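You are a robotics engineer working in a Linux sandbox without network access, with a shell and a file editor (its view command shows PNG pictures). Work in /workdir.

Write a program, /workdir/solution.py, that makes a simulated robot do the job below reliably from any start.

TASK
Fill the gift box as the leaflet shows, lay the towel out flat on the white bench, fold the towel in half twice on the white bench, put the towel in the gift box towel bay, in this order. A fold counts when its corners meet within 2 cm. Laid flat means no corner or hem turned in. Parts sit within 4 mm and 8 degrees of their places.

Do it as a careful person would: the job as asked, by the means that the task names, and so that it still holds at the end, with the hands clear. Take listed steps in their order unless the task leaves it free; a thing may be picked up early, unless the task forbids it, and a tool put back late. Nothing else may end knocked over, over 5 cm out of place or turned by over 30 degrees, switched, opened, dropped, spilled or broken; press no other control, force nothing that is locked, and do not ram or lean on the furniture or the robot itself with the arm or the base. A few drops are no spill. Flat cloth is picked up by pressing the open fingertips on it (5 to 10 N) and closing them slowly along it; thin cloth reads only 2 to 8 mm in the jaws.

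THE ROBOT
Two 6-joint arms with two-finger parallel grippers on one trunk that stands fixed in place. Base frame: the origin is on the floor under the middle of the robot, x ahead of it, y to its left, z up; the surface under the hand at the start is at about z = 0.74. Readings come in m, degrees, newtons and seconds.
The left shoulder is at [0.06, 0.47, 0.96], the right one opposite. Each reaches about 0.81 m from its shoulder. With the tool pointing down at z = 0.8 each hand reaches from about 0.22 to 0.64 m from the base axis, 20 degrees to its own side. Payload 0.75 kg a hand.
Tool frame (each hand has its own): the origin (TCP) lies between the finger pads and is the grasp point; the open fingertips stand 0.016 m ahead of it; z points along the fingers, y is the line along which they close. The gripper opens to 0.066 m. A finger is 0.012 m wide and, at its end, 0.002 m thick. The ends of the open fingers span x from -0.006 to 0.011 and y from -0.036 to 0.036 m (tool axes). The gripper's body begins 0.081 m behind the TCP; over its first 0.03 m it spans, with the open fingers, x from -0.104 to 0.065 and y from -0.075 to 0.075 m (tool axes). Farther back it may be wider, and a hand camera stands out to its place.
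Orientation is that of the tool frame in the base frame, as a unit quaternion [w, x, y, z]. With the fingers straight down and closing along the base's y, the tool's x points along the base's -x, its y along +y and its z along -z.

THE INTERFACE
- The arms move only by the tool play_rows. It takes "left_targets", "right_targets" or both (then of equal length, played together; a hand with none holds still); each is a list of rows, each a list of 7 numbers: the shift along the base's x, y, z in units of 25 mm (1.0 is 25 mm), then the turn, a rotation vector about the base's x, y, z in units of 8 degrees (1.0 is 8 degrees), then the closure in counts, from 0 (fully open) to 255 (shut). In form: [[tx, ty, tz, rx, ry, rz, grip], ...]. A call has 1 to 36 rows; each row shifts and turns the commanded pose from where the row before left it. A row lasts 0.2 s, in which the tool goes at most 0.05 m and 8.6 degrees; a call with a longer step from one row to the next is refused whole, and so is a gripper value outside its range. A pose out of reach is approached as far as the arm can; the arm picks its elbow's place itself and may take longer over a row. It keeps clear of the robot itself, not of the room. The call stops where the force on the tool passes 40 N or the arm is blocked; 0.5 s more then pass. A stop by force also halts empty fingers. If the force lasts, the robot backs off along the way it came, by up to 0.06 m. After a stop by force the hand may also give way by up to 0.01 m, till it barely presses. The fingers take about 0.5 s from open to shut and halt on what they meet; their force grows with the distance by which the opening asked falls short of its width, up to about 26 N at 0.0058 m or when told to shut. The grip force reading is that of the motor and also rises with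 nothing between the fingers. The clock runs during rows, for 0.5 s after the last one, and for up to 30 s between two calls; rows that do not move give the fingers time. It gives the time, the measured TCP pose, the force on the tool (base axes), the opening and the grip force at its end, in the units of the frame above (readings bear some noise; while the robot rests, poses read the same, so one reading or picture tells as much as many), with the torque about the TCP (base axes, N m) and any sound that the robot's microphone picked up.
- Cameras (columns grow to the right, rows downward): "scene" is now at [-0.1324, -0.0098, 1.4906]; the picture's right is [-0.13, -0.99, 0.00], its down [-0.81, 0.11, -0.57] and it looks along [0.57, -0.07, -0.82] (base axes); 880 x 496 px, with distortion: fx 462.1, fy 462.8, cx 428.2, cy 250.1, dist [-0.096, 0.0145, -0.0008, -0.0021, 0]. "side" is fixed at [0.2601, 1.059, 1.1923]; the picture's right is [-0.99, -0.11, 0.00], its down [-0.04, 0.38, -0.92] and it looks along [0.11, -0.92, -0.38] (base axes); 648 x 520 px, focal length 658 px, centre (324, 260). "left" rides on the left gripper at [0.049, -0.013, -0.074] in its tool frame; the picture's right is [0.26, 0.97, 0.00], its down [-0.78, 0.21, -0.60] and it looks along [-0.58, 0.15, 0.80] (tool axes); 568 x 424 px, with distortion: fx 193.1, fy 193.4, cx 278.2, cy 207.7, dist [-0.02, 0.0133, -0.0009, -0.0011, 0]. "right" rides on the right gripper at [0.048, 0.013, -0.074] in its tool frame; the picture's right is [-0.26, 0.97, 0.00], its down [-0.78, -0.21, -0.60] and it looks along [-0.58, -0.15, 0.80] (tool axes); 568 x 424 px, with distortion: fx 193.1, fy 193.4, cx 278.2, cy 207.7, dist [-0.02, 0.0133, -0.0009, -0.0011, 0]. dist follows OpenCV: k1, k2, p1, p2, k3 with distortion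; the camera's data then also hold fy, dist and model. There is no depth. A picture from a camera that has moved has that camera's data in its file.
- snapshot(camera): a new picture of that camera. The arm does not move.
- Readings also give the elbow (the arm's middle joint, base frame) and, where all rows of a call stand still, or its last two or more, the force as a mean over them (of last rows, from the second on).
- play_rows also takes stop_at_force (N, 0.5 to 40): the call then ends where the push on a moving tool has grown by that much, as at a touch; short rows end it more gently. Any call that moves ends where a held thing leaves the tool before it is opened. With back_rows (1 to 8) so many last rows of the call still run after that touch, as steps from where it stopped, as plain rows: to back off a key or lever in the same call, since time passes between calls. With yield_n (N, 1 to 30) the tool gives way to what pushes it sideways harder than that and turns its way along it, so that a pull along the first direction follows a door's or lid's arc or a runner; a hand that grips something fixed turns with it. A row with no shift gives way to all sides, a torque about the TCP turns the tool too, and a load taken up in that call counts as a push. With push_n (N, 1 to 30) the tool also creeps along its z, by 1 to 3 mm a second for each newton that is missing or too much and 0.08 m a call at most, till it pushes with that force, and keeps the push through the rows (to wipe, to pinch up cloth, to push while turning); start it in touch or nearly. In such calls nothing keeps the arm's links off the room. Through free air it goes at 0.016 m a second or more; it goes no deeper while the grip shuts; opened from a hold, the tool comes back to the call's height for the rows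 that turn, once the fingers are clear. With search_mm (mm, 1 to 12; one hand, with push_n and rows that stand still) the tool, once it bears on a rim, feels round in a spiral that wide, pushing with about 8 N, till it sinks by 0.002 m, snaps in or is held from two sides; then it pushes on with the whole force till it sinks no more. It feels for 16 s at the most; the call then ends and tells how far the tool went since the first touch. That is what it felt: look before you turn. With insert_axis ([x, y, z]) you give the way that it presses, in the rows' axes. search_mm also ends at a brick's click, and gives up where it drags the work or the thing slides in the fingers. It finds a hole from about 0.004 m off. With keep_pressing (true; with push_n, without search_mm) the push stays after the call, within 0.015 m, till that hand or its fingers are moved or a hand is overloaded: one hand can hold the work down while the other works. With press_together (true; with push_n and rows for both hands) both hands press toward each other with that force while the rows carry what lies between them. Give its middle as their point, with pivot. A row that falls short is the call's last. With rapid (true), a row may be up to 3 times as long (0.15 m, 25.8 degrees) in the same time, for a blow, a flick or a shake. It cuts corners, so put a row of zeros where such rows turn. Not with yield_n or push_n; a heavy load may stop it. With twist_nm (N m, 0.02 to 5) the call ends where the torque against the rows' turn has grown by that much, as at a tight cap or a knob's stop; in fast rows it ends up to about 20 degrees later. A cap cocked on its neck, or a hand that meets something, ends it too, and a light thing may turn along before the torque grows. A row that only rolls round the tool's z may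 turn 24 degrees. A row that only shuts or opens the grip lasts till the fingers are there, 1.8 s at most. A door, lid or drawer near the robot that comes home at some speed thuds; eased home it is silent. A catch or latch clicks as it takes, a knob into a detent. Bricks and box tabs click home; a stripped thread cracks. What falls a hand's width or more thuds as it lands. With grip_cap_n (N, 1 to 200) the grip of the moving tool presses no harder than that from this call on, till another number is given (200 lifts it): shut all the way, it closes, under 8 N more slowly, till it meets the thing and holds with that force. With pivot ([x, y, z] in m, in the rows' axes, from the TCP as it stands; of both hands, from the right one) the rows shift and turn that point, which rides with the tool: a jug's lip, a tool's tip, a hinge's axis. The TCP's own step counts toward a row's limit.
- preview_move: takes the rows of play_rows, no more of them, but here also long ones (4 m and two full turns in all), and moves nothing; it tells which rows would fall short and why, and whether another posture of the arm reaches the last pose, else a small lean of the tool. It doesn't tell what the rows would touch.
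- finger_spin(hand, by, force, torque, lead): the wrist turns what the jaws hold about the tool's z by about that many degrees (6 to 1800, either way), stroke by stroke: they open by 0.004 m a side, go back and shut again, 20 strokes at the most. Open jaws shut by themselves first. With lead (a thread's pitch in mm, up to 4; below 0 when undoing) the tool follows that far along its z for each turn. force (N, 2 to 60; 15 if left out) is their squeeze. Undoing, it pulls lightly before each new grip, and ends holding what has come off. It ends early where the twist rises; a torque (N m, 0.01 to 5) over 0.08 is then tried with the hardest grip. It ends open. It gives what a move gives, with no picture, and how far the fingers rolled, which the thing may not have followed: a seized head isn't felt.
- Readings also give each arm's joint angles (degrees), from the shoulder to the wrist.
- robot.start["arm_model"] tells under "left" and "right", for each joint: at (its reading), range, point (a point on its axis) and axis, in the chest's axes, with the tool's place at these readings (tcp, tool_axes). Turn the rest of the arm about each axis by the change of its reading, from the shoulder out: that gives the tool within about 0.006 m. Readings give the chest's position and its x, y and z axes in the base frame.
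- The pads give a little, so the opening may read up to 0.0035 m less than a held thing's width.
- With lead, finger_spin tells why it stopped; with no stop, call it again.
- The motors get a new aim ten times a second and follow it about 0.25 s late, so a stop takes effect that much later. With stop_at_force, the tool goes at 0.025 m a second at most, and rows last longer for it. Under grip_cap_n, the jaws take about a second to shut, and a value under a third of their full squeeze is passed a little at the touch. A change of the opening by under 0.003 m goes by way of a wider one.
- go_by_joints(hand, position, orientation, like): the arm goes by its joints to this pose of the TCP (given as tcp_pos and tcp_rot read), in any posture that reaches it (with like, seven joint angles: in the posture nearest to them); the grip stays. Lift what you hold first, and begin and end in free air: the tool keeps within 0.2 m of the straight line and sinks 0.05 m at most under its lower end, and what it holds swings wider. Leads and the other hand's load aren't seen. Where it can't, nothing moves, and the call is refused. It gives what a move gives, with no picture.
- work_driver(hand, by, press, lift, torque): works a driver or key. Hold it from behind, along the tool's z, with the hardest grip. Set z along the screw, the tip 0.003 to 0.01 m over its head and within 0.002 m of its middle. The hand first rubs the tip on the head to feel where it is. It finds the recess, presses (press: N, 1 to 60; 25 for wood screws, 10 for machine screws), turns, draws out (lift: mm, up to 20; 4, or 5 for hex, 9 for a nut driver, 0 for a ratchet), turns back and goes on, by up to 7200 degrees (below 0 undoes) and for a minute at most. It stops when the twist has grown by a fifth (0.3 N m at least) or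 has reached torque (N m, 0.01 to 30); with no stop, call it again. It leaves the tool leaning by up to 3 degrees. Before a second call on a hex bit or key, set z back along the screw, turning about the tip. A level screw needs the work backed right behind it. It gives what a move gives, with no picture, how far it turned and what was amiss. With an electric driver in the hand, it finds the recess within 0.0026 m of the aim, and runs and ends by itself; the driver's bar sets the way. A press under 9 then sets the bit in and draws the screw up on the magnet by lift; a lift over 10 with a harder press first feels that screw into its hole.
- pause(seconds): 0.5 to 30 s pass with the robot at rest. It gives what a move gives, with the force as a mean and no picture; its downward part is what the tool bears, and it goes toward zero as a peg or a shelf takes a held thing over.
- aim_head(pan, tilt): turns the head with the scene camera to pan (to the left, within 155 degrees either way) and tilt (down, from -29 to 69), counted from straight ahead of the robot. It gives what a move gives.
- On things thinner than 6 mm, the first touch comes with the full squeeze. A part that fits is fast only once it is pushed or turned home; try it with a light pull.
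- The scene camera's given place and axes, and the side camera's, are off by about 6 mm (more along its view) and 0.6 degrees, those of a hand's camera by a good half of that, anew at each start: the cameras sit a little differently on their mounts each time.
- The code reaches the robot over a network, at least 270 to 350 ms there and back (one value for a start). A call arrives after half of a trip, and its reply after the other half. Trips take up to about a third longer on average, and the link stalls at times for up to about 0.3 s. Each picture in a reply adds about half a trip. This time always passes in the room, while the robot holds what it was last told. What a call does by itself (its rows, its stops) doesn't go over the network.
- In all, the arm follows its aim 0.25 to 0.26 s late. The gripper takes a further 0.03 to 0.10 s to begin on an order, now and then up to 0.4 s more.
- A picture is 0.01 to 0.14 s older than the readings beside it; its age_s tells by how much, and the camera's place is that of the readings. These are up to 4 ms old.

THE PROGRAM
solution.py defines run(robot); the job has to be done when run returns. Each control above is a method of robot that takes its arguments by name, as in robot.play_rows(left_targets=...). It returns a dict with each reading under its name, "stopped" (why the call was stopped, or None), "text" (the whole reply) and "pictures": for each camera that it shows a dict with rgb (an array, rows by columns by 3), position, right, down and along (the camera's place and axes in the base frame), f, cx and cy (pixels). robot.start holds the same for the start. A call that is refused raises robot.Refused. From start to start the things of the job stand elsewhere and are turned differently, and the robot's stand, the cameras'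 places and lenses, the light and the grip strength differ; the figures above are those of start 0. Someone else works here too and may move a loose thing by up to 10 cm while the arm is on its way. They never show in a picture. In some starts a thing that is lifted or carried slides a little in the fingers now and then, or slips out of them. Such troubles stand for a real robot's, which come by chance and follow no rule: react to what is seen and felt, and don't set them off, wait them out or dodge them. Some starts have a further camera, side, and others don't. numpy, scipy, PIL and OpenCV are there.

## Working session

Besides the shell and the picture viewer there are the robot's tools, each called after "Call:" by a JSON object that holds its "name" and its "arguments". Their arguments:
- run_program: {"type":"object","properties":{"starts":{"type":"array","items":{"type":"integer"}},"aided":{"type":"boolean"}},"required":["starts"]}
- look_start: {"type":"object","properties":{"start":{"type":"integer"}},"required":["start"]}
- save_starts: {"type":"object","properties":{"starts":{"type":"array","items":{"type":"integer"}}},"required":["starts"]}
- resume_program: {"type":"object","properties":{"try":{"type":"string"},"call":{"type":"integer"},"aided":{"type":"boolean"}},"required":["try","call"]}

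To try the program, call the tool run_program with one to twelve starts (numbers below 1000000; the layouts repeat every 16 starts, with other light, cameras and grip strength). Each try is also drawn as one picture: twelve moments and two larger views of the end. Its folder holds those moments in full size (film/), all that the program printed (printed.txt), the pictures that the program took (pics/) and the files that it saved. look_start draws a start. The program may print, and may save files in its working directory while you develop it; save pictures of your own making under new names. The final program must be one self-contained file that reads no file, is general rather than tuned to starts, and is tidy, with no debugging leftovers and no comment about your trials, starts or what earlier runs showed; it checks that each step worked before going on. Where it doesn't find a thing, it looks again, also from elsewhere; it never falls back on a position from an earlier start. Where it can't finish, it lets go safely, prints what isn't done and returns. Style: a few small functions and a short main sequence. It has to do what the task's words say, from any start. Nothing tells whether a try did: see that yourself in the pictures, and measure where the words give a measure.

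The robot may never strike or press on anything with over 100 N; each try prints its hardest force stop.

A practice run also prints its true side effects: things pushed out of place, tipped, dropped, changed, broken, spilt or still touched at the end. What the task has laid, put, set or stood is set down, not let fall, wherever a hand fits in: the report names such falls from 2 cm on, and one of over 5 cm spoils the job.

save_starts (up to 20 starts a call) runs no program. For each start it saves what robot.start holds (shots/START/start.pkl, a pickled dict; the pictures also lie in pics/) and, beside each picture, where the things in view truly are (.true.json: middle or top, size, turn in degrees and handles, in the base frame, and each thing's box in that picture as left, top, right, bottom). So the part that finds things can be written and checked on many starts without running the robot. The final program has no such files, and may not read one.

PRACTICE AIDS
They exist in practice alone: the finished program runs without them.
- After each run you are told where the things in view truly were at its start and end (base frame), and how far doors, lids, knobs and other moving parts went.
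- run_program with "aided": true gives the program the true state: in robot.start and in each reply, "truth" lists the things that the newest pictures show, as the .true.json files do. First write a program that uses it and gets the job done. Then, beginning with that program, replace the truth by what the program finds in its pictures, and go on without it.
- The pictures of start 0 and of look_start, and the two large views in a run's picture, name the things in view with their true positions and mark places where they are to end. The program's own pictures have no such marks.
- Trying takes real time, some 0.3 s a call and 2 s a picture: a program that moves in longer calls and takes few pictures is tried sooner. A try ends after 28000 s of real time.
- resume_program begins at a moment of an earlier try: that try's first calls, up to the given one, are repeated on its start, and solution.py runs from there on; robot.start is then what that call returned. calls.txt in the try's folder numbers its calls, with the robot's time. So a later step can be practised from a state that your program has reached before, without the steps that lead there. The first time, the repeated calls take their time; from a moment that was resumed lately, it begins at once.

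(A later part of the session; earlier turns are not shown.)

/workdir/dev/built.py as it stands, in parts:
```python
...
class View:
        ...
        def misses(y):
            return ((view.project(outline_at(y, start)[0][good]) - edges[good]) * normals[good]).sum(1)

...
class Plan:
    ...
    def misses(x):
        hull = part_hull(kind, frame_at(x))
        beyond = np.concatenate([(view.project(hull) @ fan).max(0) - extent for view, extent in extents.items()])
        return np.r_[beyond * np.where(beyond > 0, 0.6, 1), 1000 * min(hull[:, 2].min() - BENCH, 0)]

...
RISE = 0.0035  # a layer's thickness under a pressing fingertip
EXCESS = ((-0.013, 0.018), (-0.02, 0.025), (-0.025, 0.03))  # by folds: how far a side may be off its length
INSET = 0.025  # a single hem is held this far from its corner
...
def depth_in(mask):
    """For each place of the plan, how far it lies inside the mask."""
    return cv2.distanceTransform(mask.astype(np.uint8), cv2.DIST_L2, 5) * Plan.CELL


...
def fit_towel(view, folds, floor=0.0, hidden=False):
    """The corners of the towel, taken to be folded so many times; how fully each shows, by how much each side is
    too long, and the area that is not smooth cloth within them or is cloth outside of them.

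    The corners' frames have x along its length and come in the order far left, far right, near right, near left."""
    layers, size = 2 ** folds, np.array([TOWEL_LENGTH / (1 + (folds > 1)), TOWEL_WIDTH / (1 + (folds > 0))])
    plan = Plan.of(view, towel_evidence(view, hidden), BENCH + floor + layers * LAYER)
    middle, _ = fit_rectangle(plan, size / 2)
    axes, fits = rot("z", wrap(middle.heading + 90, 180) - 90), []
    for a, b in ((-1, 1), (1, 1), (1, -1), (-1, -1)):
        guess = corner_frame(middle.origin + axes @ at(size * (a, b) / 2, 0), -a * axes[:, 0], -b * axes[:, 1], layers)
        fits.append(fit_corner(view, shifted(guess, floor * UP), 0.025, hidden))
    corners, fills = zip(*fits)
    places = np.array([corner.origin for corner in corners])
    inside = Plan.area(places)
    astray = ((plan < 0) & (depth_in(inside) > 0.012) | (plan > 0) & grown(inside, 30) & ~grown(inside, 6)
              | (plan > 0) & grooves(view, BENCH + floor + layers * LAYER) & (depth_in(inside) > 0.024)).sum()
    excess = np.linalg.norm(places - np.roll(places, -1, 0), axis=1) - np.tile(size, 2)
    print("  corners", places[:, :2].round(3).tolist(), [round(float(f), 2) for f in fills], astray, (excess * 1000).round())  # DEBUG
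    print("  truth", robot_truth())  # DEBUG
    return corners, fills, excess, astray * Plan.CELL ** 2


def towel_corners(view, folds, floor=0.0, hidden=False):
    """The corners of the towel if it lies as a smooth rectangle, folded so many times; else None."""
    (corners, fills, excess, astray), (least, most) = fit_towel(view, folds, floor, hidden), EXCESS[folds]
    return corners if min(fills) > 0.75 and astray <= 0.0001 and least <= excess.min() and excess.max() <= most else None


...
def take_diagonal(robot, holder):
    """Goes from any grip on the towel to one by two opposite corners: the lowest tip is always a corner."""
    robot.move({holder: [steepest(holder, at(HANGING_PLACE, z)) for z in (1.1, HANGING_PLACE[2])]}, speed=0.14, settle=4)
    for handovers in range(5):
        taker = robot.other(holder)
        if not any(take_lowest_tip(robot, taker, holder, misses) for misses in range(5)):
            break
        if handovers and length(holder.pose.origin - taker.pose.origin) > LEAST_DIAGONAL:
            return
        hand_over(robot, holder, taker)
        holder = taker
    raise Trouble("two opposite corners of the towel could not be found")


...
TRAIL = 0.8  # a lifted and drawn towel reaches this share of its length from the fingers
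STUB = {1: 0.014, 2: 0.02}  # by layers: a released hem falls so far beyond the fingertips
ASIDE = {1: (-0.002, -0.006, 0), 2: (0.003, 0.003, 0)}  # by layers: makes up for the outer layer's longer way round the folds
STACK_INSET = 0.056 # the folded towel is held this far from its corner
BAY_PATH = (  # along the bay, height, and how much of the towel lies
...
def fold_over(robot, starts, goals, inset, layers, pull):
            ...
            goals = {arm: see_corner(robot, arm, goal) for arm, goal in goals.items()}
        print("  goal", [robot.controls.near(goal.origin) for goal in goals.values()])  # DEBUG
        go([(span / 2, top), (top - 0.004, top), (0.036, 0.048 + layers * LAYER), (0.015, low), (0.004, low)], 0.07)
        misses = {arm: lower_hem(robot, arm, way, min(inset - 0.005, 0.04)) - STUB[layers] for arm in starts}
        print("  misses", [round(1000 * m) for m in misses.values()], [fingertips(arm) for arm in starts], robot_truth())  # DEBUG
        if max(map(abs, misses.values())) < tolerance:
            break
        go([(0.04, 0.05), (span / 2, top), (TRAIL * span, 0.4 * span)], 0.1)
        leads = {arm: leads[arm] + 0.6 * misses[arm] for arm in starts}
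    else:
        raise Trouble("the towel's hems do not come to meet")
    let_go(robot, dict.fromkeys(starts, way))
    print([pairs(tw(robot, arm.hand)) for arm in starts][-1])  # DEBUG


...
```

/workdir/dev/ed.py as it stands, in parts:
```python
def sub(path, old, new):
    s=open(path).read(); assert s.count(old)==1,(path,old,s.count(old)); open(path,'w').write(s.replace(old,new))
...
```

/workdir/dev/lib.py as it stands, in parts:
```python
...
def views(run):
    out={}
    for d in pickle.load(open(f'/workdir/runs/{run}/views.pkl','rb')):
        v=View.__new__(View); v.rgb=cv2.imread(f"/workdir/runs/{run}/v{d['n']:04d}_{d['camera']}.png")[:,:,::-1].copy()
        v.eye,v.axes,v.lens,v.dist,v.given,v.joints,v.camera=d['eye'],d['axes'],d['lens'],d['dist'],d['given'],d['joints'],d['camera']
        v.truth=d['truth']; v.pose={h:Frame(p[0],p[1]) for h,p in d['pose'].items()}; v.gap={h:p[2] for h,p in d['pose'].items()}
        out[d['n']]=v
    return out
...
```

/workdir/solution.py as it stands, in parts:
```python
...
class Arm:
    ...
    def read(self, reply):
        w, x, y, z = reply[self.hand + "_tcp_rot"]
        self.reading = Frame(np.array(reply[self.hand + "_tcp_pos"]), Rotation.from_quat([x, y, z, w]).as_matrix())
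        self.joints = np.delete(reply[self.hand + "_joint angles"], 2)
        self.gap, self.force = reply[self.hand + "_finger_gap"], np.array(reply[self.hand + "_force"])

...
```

```bash
cd /workdir && grep -n "^STUB\|^ASIDE\|leads, top" src_062/75_fold.py src_069/75_fold.py | cut -c1-200; for r in runs/062_* runs/070_* runs/063_* runs/064_*; do [ -f $r/printed.txt ] && awk -v r=$r '/STEP/{s=$2} /misses/&&s=="fold_across"{printf "%s %s\n", r, substr($0,1,14)} /^pairs/&&s=="fold_across"{print "   ", $0}' $r/printed.txt | cut -c1-190; done; cat dev/lib.py | head -40; ls runs/071_start32/pics | head; ls runs/071_start32/pics | wc -l
```

```text
src_062/75_fold.py:4:STUB = {1: 0.012, 2: 0.012}  # by layers: a released hem falls so far beyond the fingertips
src_062/75_fold.py:5:ASIDE = {1: (0, -0.005, 0), 2: (0.004, 0, 0)}  # by layers: makes up for the outer layer's longer way round the folds
src_062/75_fold.py:31:    leads, top, low = dict.fromkeys(starts, 0.004 * layers), span / 2 - 0.018, 0.005 + 2 * layers * LAYER
src_069/75_fold.py:4:STUB = {1: 0.012, 2: 0.017}  # by layers: a released hem falls so far beyond the fingertips
src_069/75_fold.py:5:ASIDE = {1: (0, -0.005, 0), 2: (0.004, 0, 0)}  # by layers: makes up for the outer layer's longer way round the folds
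src_069/75_fold.py:31:    leads, top, low = dict.fromkeys(starts, 0.004 * layers), span / 2 - 0.018, 0.005 + 2 * layers * LAYER
runs/062_start24   misses [8] [
runs/062_start24   misses [4] [
    pairs {'10': [-5.0, 9.0, -6.0], '20': [1.0, 7.0, 16.0], '21': [6.0, -2.0, 22.0], '30': [10.0, -5.0, 4.0], '31': [15.0, -14.0, 10.0], '32': [9.0, -12.0, -12.0]}
runs/062_start25   misses [4] [
    pairs {'10': [9.0, -13.0, -15.0], '20': [1.0, -6.0, -20.0], '21': [-8.0, 7.0, -5.0], '30': [10.0, 6.0, -24.0], '31': [1.0, 19.0, -9.0], '32': [9.0, 12.0, -4.0]}
runs/062_start27   misses [11] 
runs/062_start27   misses [12] 
runs/062_start27   misses [6] [
    pairs {'10': [5.0, -19.0, -13.0], '20': [9.0, -1.0, -16.0], '21': [4.0, 18.0, -3.0], '30': [4.0, 6.0, -21.0], '31': [-1.0, 25.0, -8.0], '32': [-5.0, 7.0, -5.0]}
runs/062_start27   misses [5] [
    pairs {'10': [8.0, -12.0, -11.0], '20': [11.0, -8.0, -17.0], '21': [3.0, 4.0, -6.0], '30': [13.0, 2.0, -22.0], '31': [5.0, 14.0, -11.0], '32': [2.0, 10.0, -5.0]}
runs/062_start29   misses [6] [
runs/062_start29   misses [5] [
    pairs {'10': [3.0, 4.0, -5.0], '20': [-2.0, 8.0, 12.0], '21': [-5.0, 4.0, 17.0], '30': [7.0, -6.0, 6.0], '31': [4.0, -10.0, 11.0], '32': [9.0, -14.0, -6.0]}
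runs/062_start29   misses [4] [
runs/062_start30   misses [7] [
runs/062_start30   misses [13] 
runs/062_start30   misses [21] 
runs/062_start30   misses [29] 
runs/062_start31   misses [7] [
runs/062_start31   misses [4] [
    pairs {'10': [-4.0, 8.0, -6.0], '20': [-6.0, 6.0, 14.0], '21': [-2.0, -2.0, 20.0], '30': [-2.0, -6.0, 6.0], '31': [2.0, -14.0, 12.0], '32': [4.0, -12.0, -8.0]}
runs/070_start34   misses [1] [
    pairs {'10': [-3.0, 2.0, -6.0], '20': [-6.0, 8.0, 14.0], '21': [-3.0, 6.0, 20.0], '30': [8.0, -8.0, 5.0], '31': [11.0, -10.0, 11.0], '32': [14.0, -16.0, -9.0]}
runs/070_start42   misses [-2] 
    pairs {'10': [4.0, -2.0, 7.0], '20': [9.0, 2.0, 12.0], '21': [5.0, 4.0, 5.0]}
import glob, sys, types, json, pickle
sys.path.insert(0,'/workdir/dev')
import util
from util import load, truth, save, grid
_src=''.join(open(f).read() for f in sorted(glob.glob('/workdir/src/*.py')))
open('/workdir/dev/built.py','w').write(_src)
from built import *
np.set_printoptions(precision=3,suppress=True,linewidth=170)
NAMES={'blue':'shampoo bottle','green':'body wash bottle','pink':'lotion bottle','yellow':'bath oil bottle','purple':'bath salt jar','white':'hand cream jar','orange':'candle tin'}
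def scene_pic(i): return load(sorted(glob.glob(f'/workdir/runs/003_start{i}/pics/*scene.png'))[1])
K={k.name:k for k in LEAFLET}
def views(run):
    out={}
    for d in pickle.load(open(f'/workdir/runs/{run}/views.pkl','rb')):
        v=View.__new__(View); v.rgb=cv2.imread(f"/workdir/runs/{run}/v{d['n']:04d}_{d['camera']}.png")[:,:,::-1].copy()
        v.eye,v.axes,v.lens,v.dist,v.given,v.joints,v.camera=d['eye'],d['axes'],d['lens'],d['dist'],d['given'],d['joints'],d['camera']
        v.truth=d['truth']; v.pose={h:Frame(p[0],p[1]) for h,p in d['pose'].items()}; v.gap={h:p[2] for h,p in d['pose'].items()}
        out[d['n']]=v
    return out
def zoom(view,centre,half,scale,marks=()):
    x,y=int(centre[0])-half,int(centre[1])-half
    M=np.array([[scale,0,-(x-0.5)*scale-0.5],[0,scale,-(y-0.5)*scale-0.5]],float)
    im=cv2.warpAffine(view.rgb,M,(2*half*scale,2*half*scale),flags=cv2.INTER_CUBIC)
    for px,col in marks:
        for p in np.reshape(px,(-1,2)):
            q=M@[p[0],p[1],1]
            if np.abs(q).max()<9999: cv2.circle(im,(int(round(q[0])),int(round(q[1]))),1,col,-1)
    return im
000_left.json
000_left.png
000_right.json
000_right.png
000_scene.json
000_scene.png
000_side.json
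000_side.png
004_scene.json
004_scene.png
238
```

```bash
cd /workdir && cp -r src src_071 && PYTHONPATH=dev python3 - <<'E'
from ed import *
sub('src/75_fold.py','STUB = {1: 0.014, 2: 0.02}','STUB = {1: 0.014, 2: 0.016}')
sub('src/75_fold.py','2: (0.003, 0.003, 0)}','2: (0.003, -0.003, 0)}')
sub('src/75_fold.py','{1: (-0.002, -0.006, 0)','{1: (-0.001, -0.007, 0)')
sub('src/75_fold.py','dict.fromkeys(starts, 0.004 * layers)','dict.fromkeys(starts, 0.008)')
sub('src/75_fold.py','leads[arm] + 0.6 * misses[arm]','leads[arm] + 0.9 * misses[arm]')
sub('src/75_fold.py','STACK_INSET = 0.056 #','STACK_INSET = 0.056  #')
sub('src/65_hang.py','for handovers in range(5):','for handovers in range(7):')
sub('src/60_cloth.py','& (depth_in(inside) > 0.024)).sum()','& (depth_in(inside) > (0.024, 0.024, 0.04)[folds])).sum()')
sub('src/60_cloth.py','(-0.025, 0.03))','(-0.025, 0.032))')
E
cd dev && cat > t38.py <<'E'
from lib import *
import built
built.robot_truth=lambda:''
for r,n,f in (('071_start36',420,2),('071_start32',395,2),('071_start40',423,2),('071_start39',450,2)):
    v=views(r)[n]; print(r, towel_corners(v,f) is not None)
E
python3 t38.py; cd ..; python3 build.py final; cat solution.py | sed -n 1,420p
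```

```text
  corners [[0.481, 0.246], [0.485, 0.03], [0.335, 0.028], [0.333, 0.238]] [1.0, 0.79, 1.0, 0.97] 1 [-0. 25. -6. 24.]
  truth 
071_start36 True
  corners [[0.461, 0.181], [0.452, -0.037], [0.309, -0.032], [0.312, 0.177]] [1.0, 0.91, 1.0, 0.99] 0 [ 2. 18. -7. 24.]
  truth 
071_start32 True
  corners [[0.466, 0.186], [0.449, -0.034], [0.303, -0.022], [0.32, 0.193]] [1.0, 1.0, 1.0, 1.0] 0 [ 5. 22. -0. 21.]
  truth 
071_start40 True
  corners [[0.448, 0.235], [0.447, 0.013], [0.308, 0.017], [0.306, 0.23]] [1.0, 0.88, 1.0, 1.0] 0 [ 6. 14. -3. 18.]
  truth 
071_start39 True
"""Fills the gift box, lays the towel flat, folds it twice and puts it in the box's towel bay."""
import functools
import itertools
import math
from dataclasses import dataclass, field

import cv2
import numpy as np
from scipy.optimize import least_squares
from scipy.spatial.transform import Rotation

# ---------------------------------------------------------------- the things of the job

BENCH = 0.74
BOX_HALF, BOX_HEIGHT, BOX_WALL = (0.165, 0.133), 0.036, 0.0035
BOX_FLOOR, INSERT_TOP, DIVIDER = 0.005, 0.024, (0.0215, 0.026)
BAY_MIDDLE = np.array([-0.07, 0.0, BOX_FLOOR])
TRAY_HALF, TRAY_HEIGHT = (0.135, 0.105), 0.022
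TOWEL_LENGTH, TOWEL_WIDTH, LAYER = 0.432, 0.25, 0.0028
BOX_COLOUR, TRAY_COLOUR, TOWEL_COLOUR = (1, 14, 0.38), (34, 7, 0.45), (186, 18, 0.22)


@dataclass(frozen=True)
class Kind:
    """A part: its step in the leaflet, colour, sections (radius, from, to), the height it is held at, and its pocket."""
    step: int
    name: str
    colour: tuple
    sections: tuple
    held_at: float
    pocket: tuple

    @property
    def radius(self):
        return self.sections[0][0]

    @property
    def height(self):
        return self.sections[-1][2]


BOTTLE = ((0.015, 0.0, 0.058), (0.0105, 0.066, 0.082))
LEAFLET = (  # the pockets are given in the box's axes, x from the towel bay toward the pockets
    Kind(2, "body wash bottle", (131, 25, 0.22), BOTTLE, 0.052, (0.130, 0.031)),
    Kind(2, "shampoo bottle", (212, 12, 0.36), BOTTLE, 0.052, (0.130, 0.093)),
    Kind(3, "bath oil bottle", (46, 7, 0.40), BOTTLE, 0.052, (0.130, -0.093)),
    Kind(3, "lotion bottle", (341, 11, 0.20), BOTTLE, 0.052, (0.130, -0.031)),
    Kind(4, "candle tin", (25, 5.5, 0.50), ((0.023, 0.0, 0.042),), 0.034, (0.062, -0.085)),
    Kind(4, "hand cream jar", None, ((0.021, 0.0, 0.046),), 0.036, (0.062, 0.0)),
    Kind(4, "bath salt jar", (261, 20, 0.25), ((0.021, 0.0, 0.052),), 0.042, (0.062, 0.085)),
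)
CANDLE = LEAFLET[4]
POCKET_DEPTH, POCKET_PLAY, FOOT_ROUNDING = INSERT_TOP - BOX_FLOOR, 0.001, 0.0017


class Trouble(Exception):
    """A step could not be done."""


# ---------------------------------------------------------------- geometry of the arms

SIDE = {"left": 1.0, "right": -1.0}
UPPER_ARM, UPPER_ARM_BEND, FOREARM, WRIST_TO_TCP = 0.30594, 11.31, 0.3, 0.2
JOINT_RANGE = np.array([[-170, 170], [-95, 67.5], [14, 168], [-160, 160], [-98, 120], [-168, 168]])
FLANGE = np.array([[0, 0, 1.0], [0, 1, 0], [-1, 0, 0]])
UP = np.array([0, 0, 1.0])


def rot(axis, degrees):
    c, s = math.cos(math.radians(degrees)), math.sin(math.radians(degrees))
    if axis == "x":
        return np.array([[1, 0, 0], [0, c, -s], [0, s, c]])
    if axis == "y":
        return np.array([[c, 0, s], [0, 1, 0], [-s, 0, c]])
    return np.array([[c, -s, 0], [s, c, 0], [0, 0, 1]])


def turned(rotvec_degrees):
    return cv2.Rodrigues(np.radians(np.asarray(rotvec_degrees, float)))[0]


def turn_between(a, b):
    """The rotation vector, in degrees and base axes, that takes orientation a to b."""
    return np.degrees(Rotation.from_matrix(b @ a.T).as_rotvec())


def unit(v):
    return v / np.maximum(np.linalg.norm(v, axis=-1, keepdims=True), 1e-12)


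def length(v):
    return float(np.linalg.norm(v))


def bearing(v):
    return math.degrees(math.atan2(v[1], v[0]))


def wrap(degrees, period=360):
    return (degrees + period / 2) % period - period / 2


def at(xy, z):
    return np.array([xy[0], xy[1], z], float)


def tool(heading, lean=0.0, roll=0.0):
    """Fingers down, leaning toward `heading`; with no roll they close level and across it."""
    return rot("z", heading) @ rot("y", -lean) @ np.diag([-1.0, 1, -1]) @ rot("z", roll)


def shoulder(hand):
    return np.array([0.06, 0.47 * SIDE[hand], 0.96])


def forward(hand, q):
    """The tool's position and orientation at the six joint angles q."""
    mirror = -SIDE[hand]
    waist = rot("z", mirror * q[0])
    elbow = shoulder(hand) + UPPER_ARM * (waist @ rot("y", q[1] + UPPER_ARM_BEND))[:, 2]
    forearm = waist @ rot("y", q[1] + q[2] - 90)
    flange = forearm @ rot("x", mirror * q[3]) @ rot("y", q[4]) @ rot("x", mirror * q[5])
    return elbow + FOREARM * forearm[:, 0] + WRIST_TO_TCP * flange[:, 0], flange @ FLANGE


def inverse(hand, position, orientation):
    """The joint angles for a tool pose; a pose too far away gives the stretched arm."""
    mirror = -SIDE[hand]
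    wrist = position - WRIST_TO_TCP * orientation[:, 2] - shoulder(hand)
    span = min(length(wrist), UPPER_ARM + FOREARM - 1e-6)
    at_shoulder = math.acos((UPPER_ARM ** 2 + span ** 2 - FOREARM ** 2) / (2 * UPPER_ARM * span))
    at_elbow = math.acos((UPPER_ARM ** 2 + FOREARM ** 2 - span ** 2) / (2 * UPPER_ARM * FOREARM))
    lift = math.degrees(math.atan2(length(wrist[:2]), wrist[2]) - at_shoulder) - UPPER_ARM_BEND
    elbow = 180 - math.degrees(at_elbow) + UPPER_ARM_BEND
    w = (rot("z", bearing(wrist)) @ rot("y", lift + elbow - 90)).T @ orientation @ FLANGE.T
    twist, roll = bearing((-w[2, 0], w[1, 0])), bearing((w[0, 2], w[0, 1]))
    bend = math.degrees(math.acos(max(-1.0, min(1.0, w[0, 0]))))
    if abs(twist) > 90:
        twist, bend, roll = wrap(twist + 180), -bend, wrap(roll + 180)
    return np.array([mirror * bearing(wrist), lift, elbow, mirror * twist, bend, mirror * roll])


def joint_margin(hand, position, orientation):
    """Degrees left to the nearest joint limit; below zero, the pose is out of reach."""
    q = inverse(hand, position, orientation)
    return min((q - JOINT_RANGE[:, 0]).min(), (JOINT_RANGE[:, 1] - q).min())


# ---------------------------------------------------------------- pictures

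class View:
    """A picture with its camera; `axes` holds the picture's right, down and viewing direction as columns."""

    def __init__(self, picture):
        self.rgb = np.asarray(picture["rgb"])
        self.eye = np.array(picture["position"], float)
        self.axes = np.array([picture["right"], picture["down"], picture["along"]], float).T
        self.given = (self.eye, self.axes)
        self.lens = np.array([[picture["f"], 0, picture["cx"]],
                              [0, picture.get("fy", picture["f"]), picture["cy"]], [0, 0, 1.0]])
        self.dist = np.array(picture.get("dist", np.zeros(5)), float)

    def project(self, points):
        c = (np.asarray(points, float) - self.eye) @ self.axes
        depth = np.maximum(c[..., 2], 1e-3)
        x, y = c[..., 0] / depth, c[..., 1] / depth
        k1, k2, p1, p2, _ = self.dist
        r2 = np.minimum(x * x + y * y, 4.0)
        gain = 1 + k1 * r2 + k2 * r2 * r2
        u = x * gain + 2 * p1 * x * y + p2 * (r2 + 2 * x * x)
        v = y * gain + p1 * (r2 + 2 * y * y) + 2 * p2 * x * y
        return np.stack([self.lens[0, 0] * u + self.lens[0, 2], self.lens[1, 1] * v + self.lens[1, 2]], -1)

    def rays(self, pixels):
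        flat = cv2.undistortPoints(np.asarray(pixels, float).reshape(-1, 1, 2), self.lens, self.dist)[:, 0]
        return unit(np.c_[flat, np.ones(len(flat))] @ self.axes.T).reshape(np.shape(pixels)[:-1] + (3,))

    def on_level(self, pixels, z):
        rays = self.rays(pixels)
        return self.eye + rays * ((z - self.eye[2]) / np.minimum(rays[..., 2:], -1e-3))

    def sample(self, image, pixels, outside=0.0):
        """The image's values at these pixels, interpolated."""
        flat = np.clip(np.asarray(pixels, np.float32).reshape(-1, 2), -9, 9999)
        grid = np.pad(flat, ((0, -len(flat) % 1024), (0, 0))).reshape(-1, 1024, 2)
        values = cv2.remap(image.astype(np.float32, copy=False), grid, None, cv2.INTER_LINEAR,
                           borderValue=(outside,) * 4)
        return values.reshape((-1,) + image.shape[2:])[:len(flat)].reshape(np.shape(pixels)[:-1] + image.shape[2:])

    def covered_by(self, *bodies):
        """The mask of what the convex hulls of these point sets hide."""
        mask = np.zeros(self.rgb.shape[:2], np.uint8)
        for points in bodies:
            ahead = points[(points - self.eye) @ self.axes[:, 2] > 0.01]
            if len(ahead) > 2:
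                hull = cv2.convexHull(np.clip(self.project(ahead), -3000, 3000).round().astype(np.int32))
                cv2.fillConvexPoly(mask, hull, 1)
        return mask > 0

    def colours(self):
        """The smoothed picture, balanced so that the lit bench is 1 in each channel."""
        smooth = cv2.GaussianBlur(self.rgb.astype(np.float32), (0, 0), 0.7)
        pixels = smooth[::3, ::3].reshape(-1, 3)
        plain = pixels[pixels.min(1) > 0.68 * pixels.max(1)]
        level = plain.min(1)
        white = np.median(plain[level >= np.percentile(level, 80)], axis=0) if len(plain) else smooth.max((0, 1))
        return smooth / np.maximum(white, 1).astype(np.float32)

    def hsv(self):
        return cv2.cvtColor(cv2.GaussianBlur(self.colours, (0, 0), 0.6), cv2.COLOR_RGB2HSV)

    def likeness(self, colour):
        """From 0 to 1, how much each pixel has the colour (hue, hue tolerance, least saturation)."""
        hue, tolerance, saturation = colour
        h, s, v = np.moveaxis(self.hsv, -1, 0)
        return (np.clip(2 - 2 * np.abs(wrap(h - hue)) / (1.33 * tolerance), 0, 1)
                * np.clip(2.5 * s / saturation - 2, 0, 1) * np.clip((s * v - 0.04) / 0.03, 0, 1))

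    def robot_mask(self):
        """The robot's own black parts."""
        dark = (self.hsv[..., 2] < 0.36) & (self.hsv[..., 1] * self.hsv[..., 2] < 0.06)
        return grown(opened(dark, 3), 2)


def disc(radius):
    return cv2.getStructuringElement(cv2.MORPH_ELLIPSE, (2 * radius + 1,) * 2)


def grown(mask, radius):
    return cv2.dilate(mask.astype(np.uint8), disc(radius)) > 0


def opened(mask, radius):
    return cv2.morphologyEx(mask.astype(np.uint8), cv2.MORPH_OPEN, disc(radius)) > 0


def closed(mask, radius):
    return cv2.morphologyEx(mask.astype(np.uint8), cv2.MORPH_CLOSE, disc(radius)) > 0


def blobs(mask, least=1):
    """The mask's connected parts, the largest first."""
    count, labels, stats, _ = cv2.connectedComponentsWithStats(mask.astype(np.uint8))
    order = sorted(range(1, count), key=lambda k: -stats[k, cv2.CC_STAT_AREA])
    return [labels == k for k in order[:12] if stats[k, cv2.CC_STAT_AREA] >= least]


def pixels_of(mask):
    return np.argwhere(mask)[:, ::-1].astype(float)


def image_normals(view, points, tangents, outward):
    """Where outline points fall in the picture, and the outline's outward normals there."""
    pixels = view.project(points)
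    normals = unit((view.project(points + 1e-4 * tangents) - pixels)[..., ::-1] * [-1, 1])
    sign = np.sign(((view.project(points + 1e-4 * outward) - pixels) * normals).sum(-1, keepdims=True))
    return pixels, normals * sign


def find_edges(view, image, outline, reach, hidden, least):
    """Looks across a model outline for edges: in a grey image brighter outside, in a colour image of any kind.

    Returns the edge pixels, their normals and which of them are trustworthy."""
    pixels, normals = image_normals(view, *outline)
    steps = np.arange(-reach - 1.5, reach + 1.6, 0.5)
    profile = view.sample(image, pixels[:, None] + steps[:, None] * normals[:, None], np.nan)
    rise = profile[:, 4:] - profile[:, :-4]
    rise = np.nan_to_num(np.linalg.norm(rise, axis=2) if rise.ndim == 3 else rise)
    steps, rows = steps[2:-2], np.arange(len(pixels))
    peak = 1 + np.argmax((rise * np.exp(-0.5 * (steps / reach) ** 2))[:, 1:-1], 1)
    before, best, after = rise[rows, peak - 1], rise[rows, peak], rise[rows, peak + 1]
    shift = np.clip(0.5 * (before - after) / np.minimum(before - 2 * best + after, -1e-6), -1, 1)
    edges = pixels + (steps[peak] + 0.5 * shift)[:, None] * normals
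    good = (best > least) & np.isfinite(profile.reshape(len(pixels), -1)).all(1)
    return edges, normals, good & (view.sample(hidden, edges, 1.0) + view.sample(hidden, pixels, 1.0) == 0)


def fit_outline(view, image, outline_at, spread, reaches, hidden, least):
    """Fits the parameters of outline_at(x, x0) to the edges; `spread` is their prior about zero.

    The outline is laid out at x0 and carried along to x. Returns x, the share of the visible outline
    that lies on an edge, and the edges found (index, pixel, normal)."""
    x, spread = np.zeros(len(spread)), np.asarray(spread, float)
    for reach in reaches:
        start = x.copy()
        edges, normals, good = find_edges(view, image, outline_at(x, start), reach, hidden, least)

        def misses(y):
            return ((view.project(outline_at(y, start)[0][good]) - edges[good]) * normals[good]).sum(1)

        for _ in range(3):
            miss = misses(x)
            slopes = np.stack([(misses(x + step) - miss) / 0.01 for step in 0.01 * np.diag(spread)], 1)
            weight = 1 / (1 + (4 * miss / reach) ** 2)
            x = x - spread * np.linalg.solve((slopes.T * weight) @ slopes + np.eye(len(x)),
                                             slopes.T @ (weight * miss) + x / spread)
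    on_edge = np.flatnonzero(good)[np.abs(misses(x)) < 1.0]
    points = outline_at(x, start)[0]
    visible = np.count_nonzero(view.sample(hidden, view.project(points), 1.0) == 0)
    return x, len(on_edge) / max(visible, 12), (points[on_edge], edges[on_edge], normals[on_edge])


# ---------------------------------------------------------------- finding the box and the parts

@dataclass
class Frame:
    """Where a rigid thing is: the middle of its underside, and its axes as columns."""
    origin: np.ndarray
    axes: np.ndarray

    def place(self, points):
        return self.origin + np.asarray(points, float) @ self.axes.T

    def local(self, points):
        return (points - self.origin) @ self.axes

    def carry(self, frame):
        """A frame given in this one's axes, in the base's."""
        return Frame(self.place(frame.origin), self.axes @ frame.axes)

    def relate(self, frame):
        """A frame given in the base's axes, in this one's."""
        return Frame(self.local(frame.origin), self.axes.T @ frame.axes)

    def moved(self, x):
        """Shifted by x[:3] and turned by x[3:] degrees, both in its own axes."""
        return Frame(self.place(x[:3]), self.axes @ turned(x[3:]))

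    @property
    def heading(self):
        return bearing(self.axes[:, 0])


def level_frame(xy, heading=0.0, z=BENCH):
    return Frame(at(xy, z), rot("z", heading))


def ring(count, start=0.0, end=2 * math.pi):
    angles = start + (end - start) * (np.arange(count) + 0.5) / count
    return np.stack([np.cos(angles), np.sin(angles), 0 * angles], 1)


def box_outline(eye):
    """The box's edges between dark and light as seen from `eye`: points, tangents, ways to the light side."""
    points, outward = [], []
    for kind in LEAFLET:
        points.append(at(kind.pocket, INSERT_TOP) + (kind.radius + POCKET_PLAY) * ring(24))
        outward.append(ring(24))
    a, b = BOX_HALF[0] - BOX_WALL, BOX_HALF[1] - BOX_WALL
    for x0, x1, y, floor, light in ((-BOX_HALF[0], *BOX_HALF, 0.0, 1), (-a, DIVIDER[0], b, BOX_FLOOR, -1),
                                    (DIVIDER[1], a, b, INSERT_TOP, -1)):
        corners = np.array([(x0, -y), (x1, -y), (x1, y), (x0, y), (x0, -y)])
        for p, q in zip(corners, corners[1:]):
            normal = light * np.cross(unit(at(q - p, 0)), UP)
            z = floor if (eye[:2] - p) @ normal[:2] > 0 else BOX_HEIGHT
            points.append(at(p, z) + np.linspace(0.08, 0.92, 16)[:, None] * at(q - p, 0))
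            outward.append(np.tile(normal, (16, 1)))
    outward = np.vstack(outward)
    return np.vstack(points), np.cross(outward, UP), outward


def part_outline(kind, eye):
    """A part's silhouette and the rims of its sections as seen from `eye`, in its own axes."""
    facing, pieces = math.atan2(eye[1], eye[0]), []
    for number, (radius, low, high) in enumerate(kind.sections):
        half = math.acos(min(radius / max(length(eye[:2]), 1e-6), 1.0))
        for side in ring(2, facing - 2 * half, facing + 2 * half):
            heights = np.linspace(low + 0.003, high - 0.002, round((high - low) / 0.006))
            pieces += [(radius * side + z * UP, UP, side) for z in heights]
        if number == 0:
            near = ring(14, facing - half, facing + half)
            pieces += [((radius - FOOT_ROUNDING) * n + low * UP, np.cross(n, UP), n - UP) for n in near]
        arc = math.pi if number == len(kind.sections) - 1 else 1.8
        rim = ring(round(radius * 500 * arc), facing - arc, facing + arc)
        pieces += [(radius * n + high * UP, np.cross(n, UP), n) for n in rim]
    return tuple(np.array(column) for column in zip(*pieces))


def part_hull(kind, frame, margin=0.0):
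    return frame.place(np.vstack([(radius + margin) * ring(12) + z * UP
                                  for radius, low, high in kind.sections for z in (low, high + margin)]))


def block_hull(frame, half, height, margin=0.0):
    x, y = half[0] + margin, half[1] + margin
    return frame.place(list(itertools.product((-x, x), (-y, y), (0, height + margin))))


def fit_frame(view, image, guess, outline, spread, reaches, hidden, least):
    """Refines a frame by its outline(eye); returns it, the share of the outline found, and the edges."""
    @functools.lru_cache(1)
    def laid_out(x0):
        return outline(guess.moved(np.array(x0)).local(view.eye))

    def outline_at(x, x0):
        frame, (points, tangents, outward) = guess.moved(x), laid_out(tuple(x0))
        return frame.place(points), tangents @ frame.axes.T, outward @ frame.axes.T

    x, share, (points, pixels, normals) = fit_outline(view, image, outline_at, spread, reaches, hidden, least)
    frame = guess.moved(x)
    return frame, share, (frame.local(points), pixels, normals)


def fit_box(view, guess, spread, reaches, hidden=False):
    return fit_frame(view, view.colours[..., 1], guess, box_outline, spread, reaches, view.robot_mask | hidden, 0.1)


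def part_image(view, kind):
    """The picture in which a part's edges are sought: its colours, and how like the part's they are."""
    shades = np.sqrt(np.maximum(view.colours, 0))
    return shades if kind.colour is None else np.dstack([shades, 0.12 * view.likeness(kind.colour)])


def fit_part(view, kind, guess, spread, hidden=False, reaches=(4, 3, 2, 2)):
    return fit_frame(view, part_image(view, kind), guess, functools.partial(part_outline, kind), spread, reaches,
                     hidden | np.zeros(view.rgb.shape[:2], bool), 0.02)
```

```bash
cd /workdir && grep -n "\*\*options\|stop_at_force\|grip_cap\|push_n\|yield_n\|search_mm\|rapid\|settle_at(\|\.grip(" solution.py | cut -c1-190; grep -n "DEBUG\|checkpoint\|robot_truth\|_tb\|controls\.n\b\|controls\.near\|tw(\|pairs(\|box_corners\|part_truth\|print(" solution.py | cut -c1-170; awk 'length>125' solution.py | wc -l; wc -l solution.py
python3 - <<'E'
import ast,builtins
t=ast.parse(open('/workdir/solution.py').read())
defined=set(dir(builtins))
for n in ast.walk(t):
    if isinstance(n,(ast.FunctionDef,ast.ClassDef)): defined.add(n.name)
    if isinstance(n,ast.Name) and isinstance(n.ctx,ast.Store): defined.add(n.id)
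    if isinstance(n,ast.arg): defined.add(n.arg)
    if isinstance(n,ast.alias): defined.add((n.asname or n.name).split('.')[0])
    if isinstance(n,ast.ExceptHandler) and n.name: defined.add(n.name)
used={n.id for n in ast.walk(t) if isinstance(n,ast.Name) and isinstance(n.ctx,ast.Load)}|{n.attr for n in ast.walk(t) if isinstance(n,ast.Attribute)}
print('undefined',{n.id for n in ast.walk(t) if isinstance(n,ast.Name) and isinstance(n.ctx,ast.Load)}-defined)
print('unused',[n.name for n in ast.walk(t) if isinstance(n,(ast.FunctionDef,ast.ClassDef)) and n.name not in used],[x.id for n in t.body if isinstance(n,ast.Assign) for x in ast.walk(n.targets[0]) if isinstance(x,ast.Name) and x.id not in used])
for f in ast.walk(t):
    if isinstance(f,ast.FunctionDef):
        st={n.id for n in ast.walk(f) if isinstance(n,ast.Name) and isinstance(n.ctx,ast.Store)}|{a.arg for a in f.args.args}; ld={n.id for n in ast.walk(f) if isinstance(n,ast.Name) and isinstance(n.ctx,ast.Load)}
        if st-ld-{'_','self'}: print(f.name, st-ld-{'_','self'})
E
```

```text
780:    def move(self, ways, speed=0.17, turn_rate=32.0, settle=0, gap=None, may_stop=False, **options):
788:        stopped = count > 1 and self.play(plans, **options)
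810:    def swing(self, goals, level=BENCH, **options):
812:        self.move({arm: arm.arc(raised(arm, level), goal) for arm, goal in goals.items()}, **options)
814:    def play(self, plans, **options):
824:            stopped = self.call("play_rows", **{arm.hand + "_targets": table for arm, table in batch.items()}, **options)
831:    def grip(self, arms, gap, rows=1, **options):
838:        return self.call("play_rows", **targets, **options)
840:    def settle_at(self, goals, tolerance=0.001, tries=4, **options):
846:            self.move(ways, speed=0.06, **options)
848:    def travel(self, arm, goal, level, **options):
852:        self.move({arm: way + [goal]}, **options)
1246:    robot.settle_at({arm: goal}, 0.0015, 2)
1249:        robot.settle_at({arm: holding_pose(kind, frame, axes)}, 0.002, 2)
1251:    robot.grip([arm], 0.0, rows=3)
1276:    robot.grip([hold.arm], 2 * hold.kind.radius + 0.008)
1488:    stopped = robot.call("play_rows", push_n=force, **{
1653:    robot.grip(ways, gap, rows=2)
1728:    robot.grip([arm], FULL_GAP)
1746:            robot.grip([arm], 0.0, rows=3)
1748:            robot.grip([arm], 0.03)
1873:    robot.grip([arm], 0.0, rows=4)
1877:    robot.grip([arm], FULL_GAP)
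1887:    robot.grip([giver], FULL_GAP)
2129:        robot.grip([robot.other(arm)], FULL_GAP)
2144:            robot.grip([arm], min(arm.gap + 0.02, FULL_GAP))
2139:        print("While freeing the hands:", trouble)
2153:        print(f"{step.__name__.replace('_', ' ')}: {trouble}")
2203:        print(f"Not done ({trouble}). Still to be packed: {', '.join(left)}.")
2208:        print(f"The tray is not back in its place, or the hands are not clear ({trouble}).")
11
2208 solution.py
undefined set()
unused ['run', '__init__', 'on_level', '__init__', '__init__', '__init__', '__init__'] []
```

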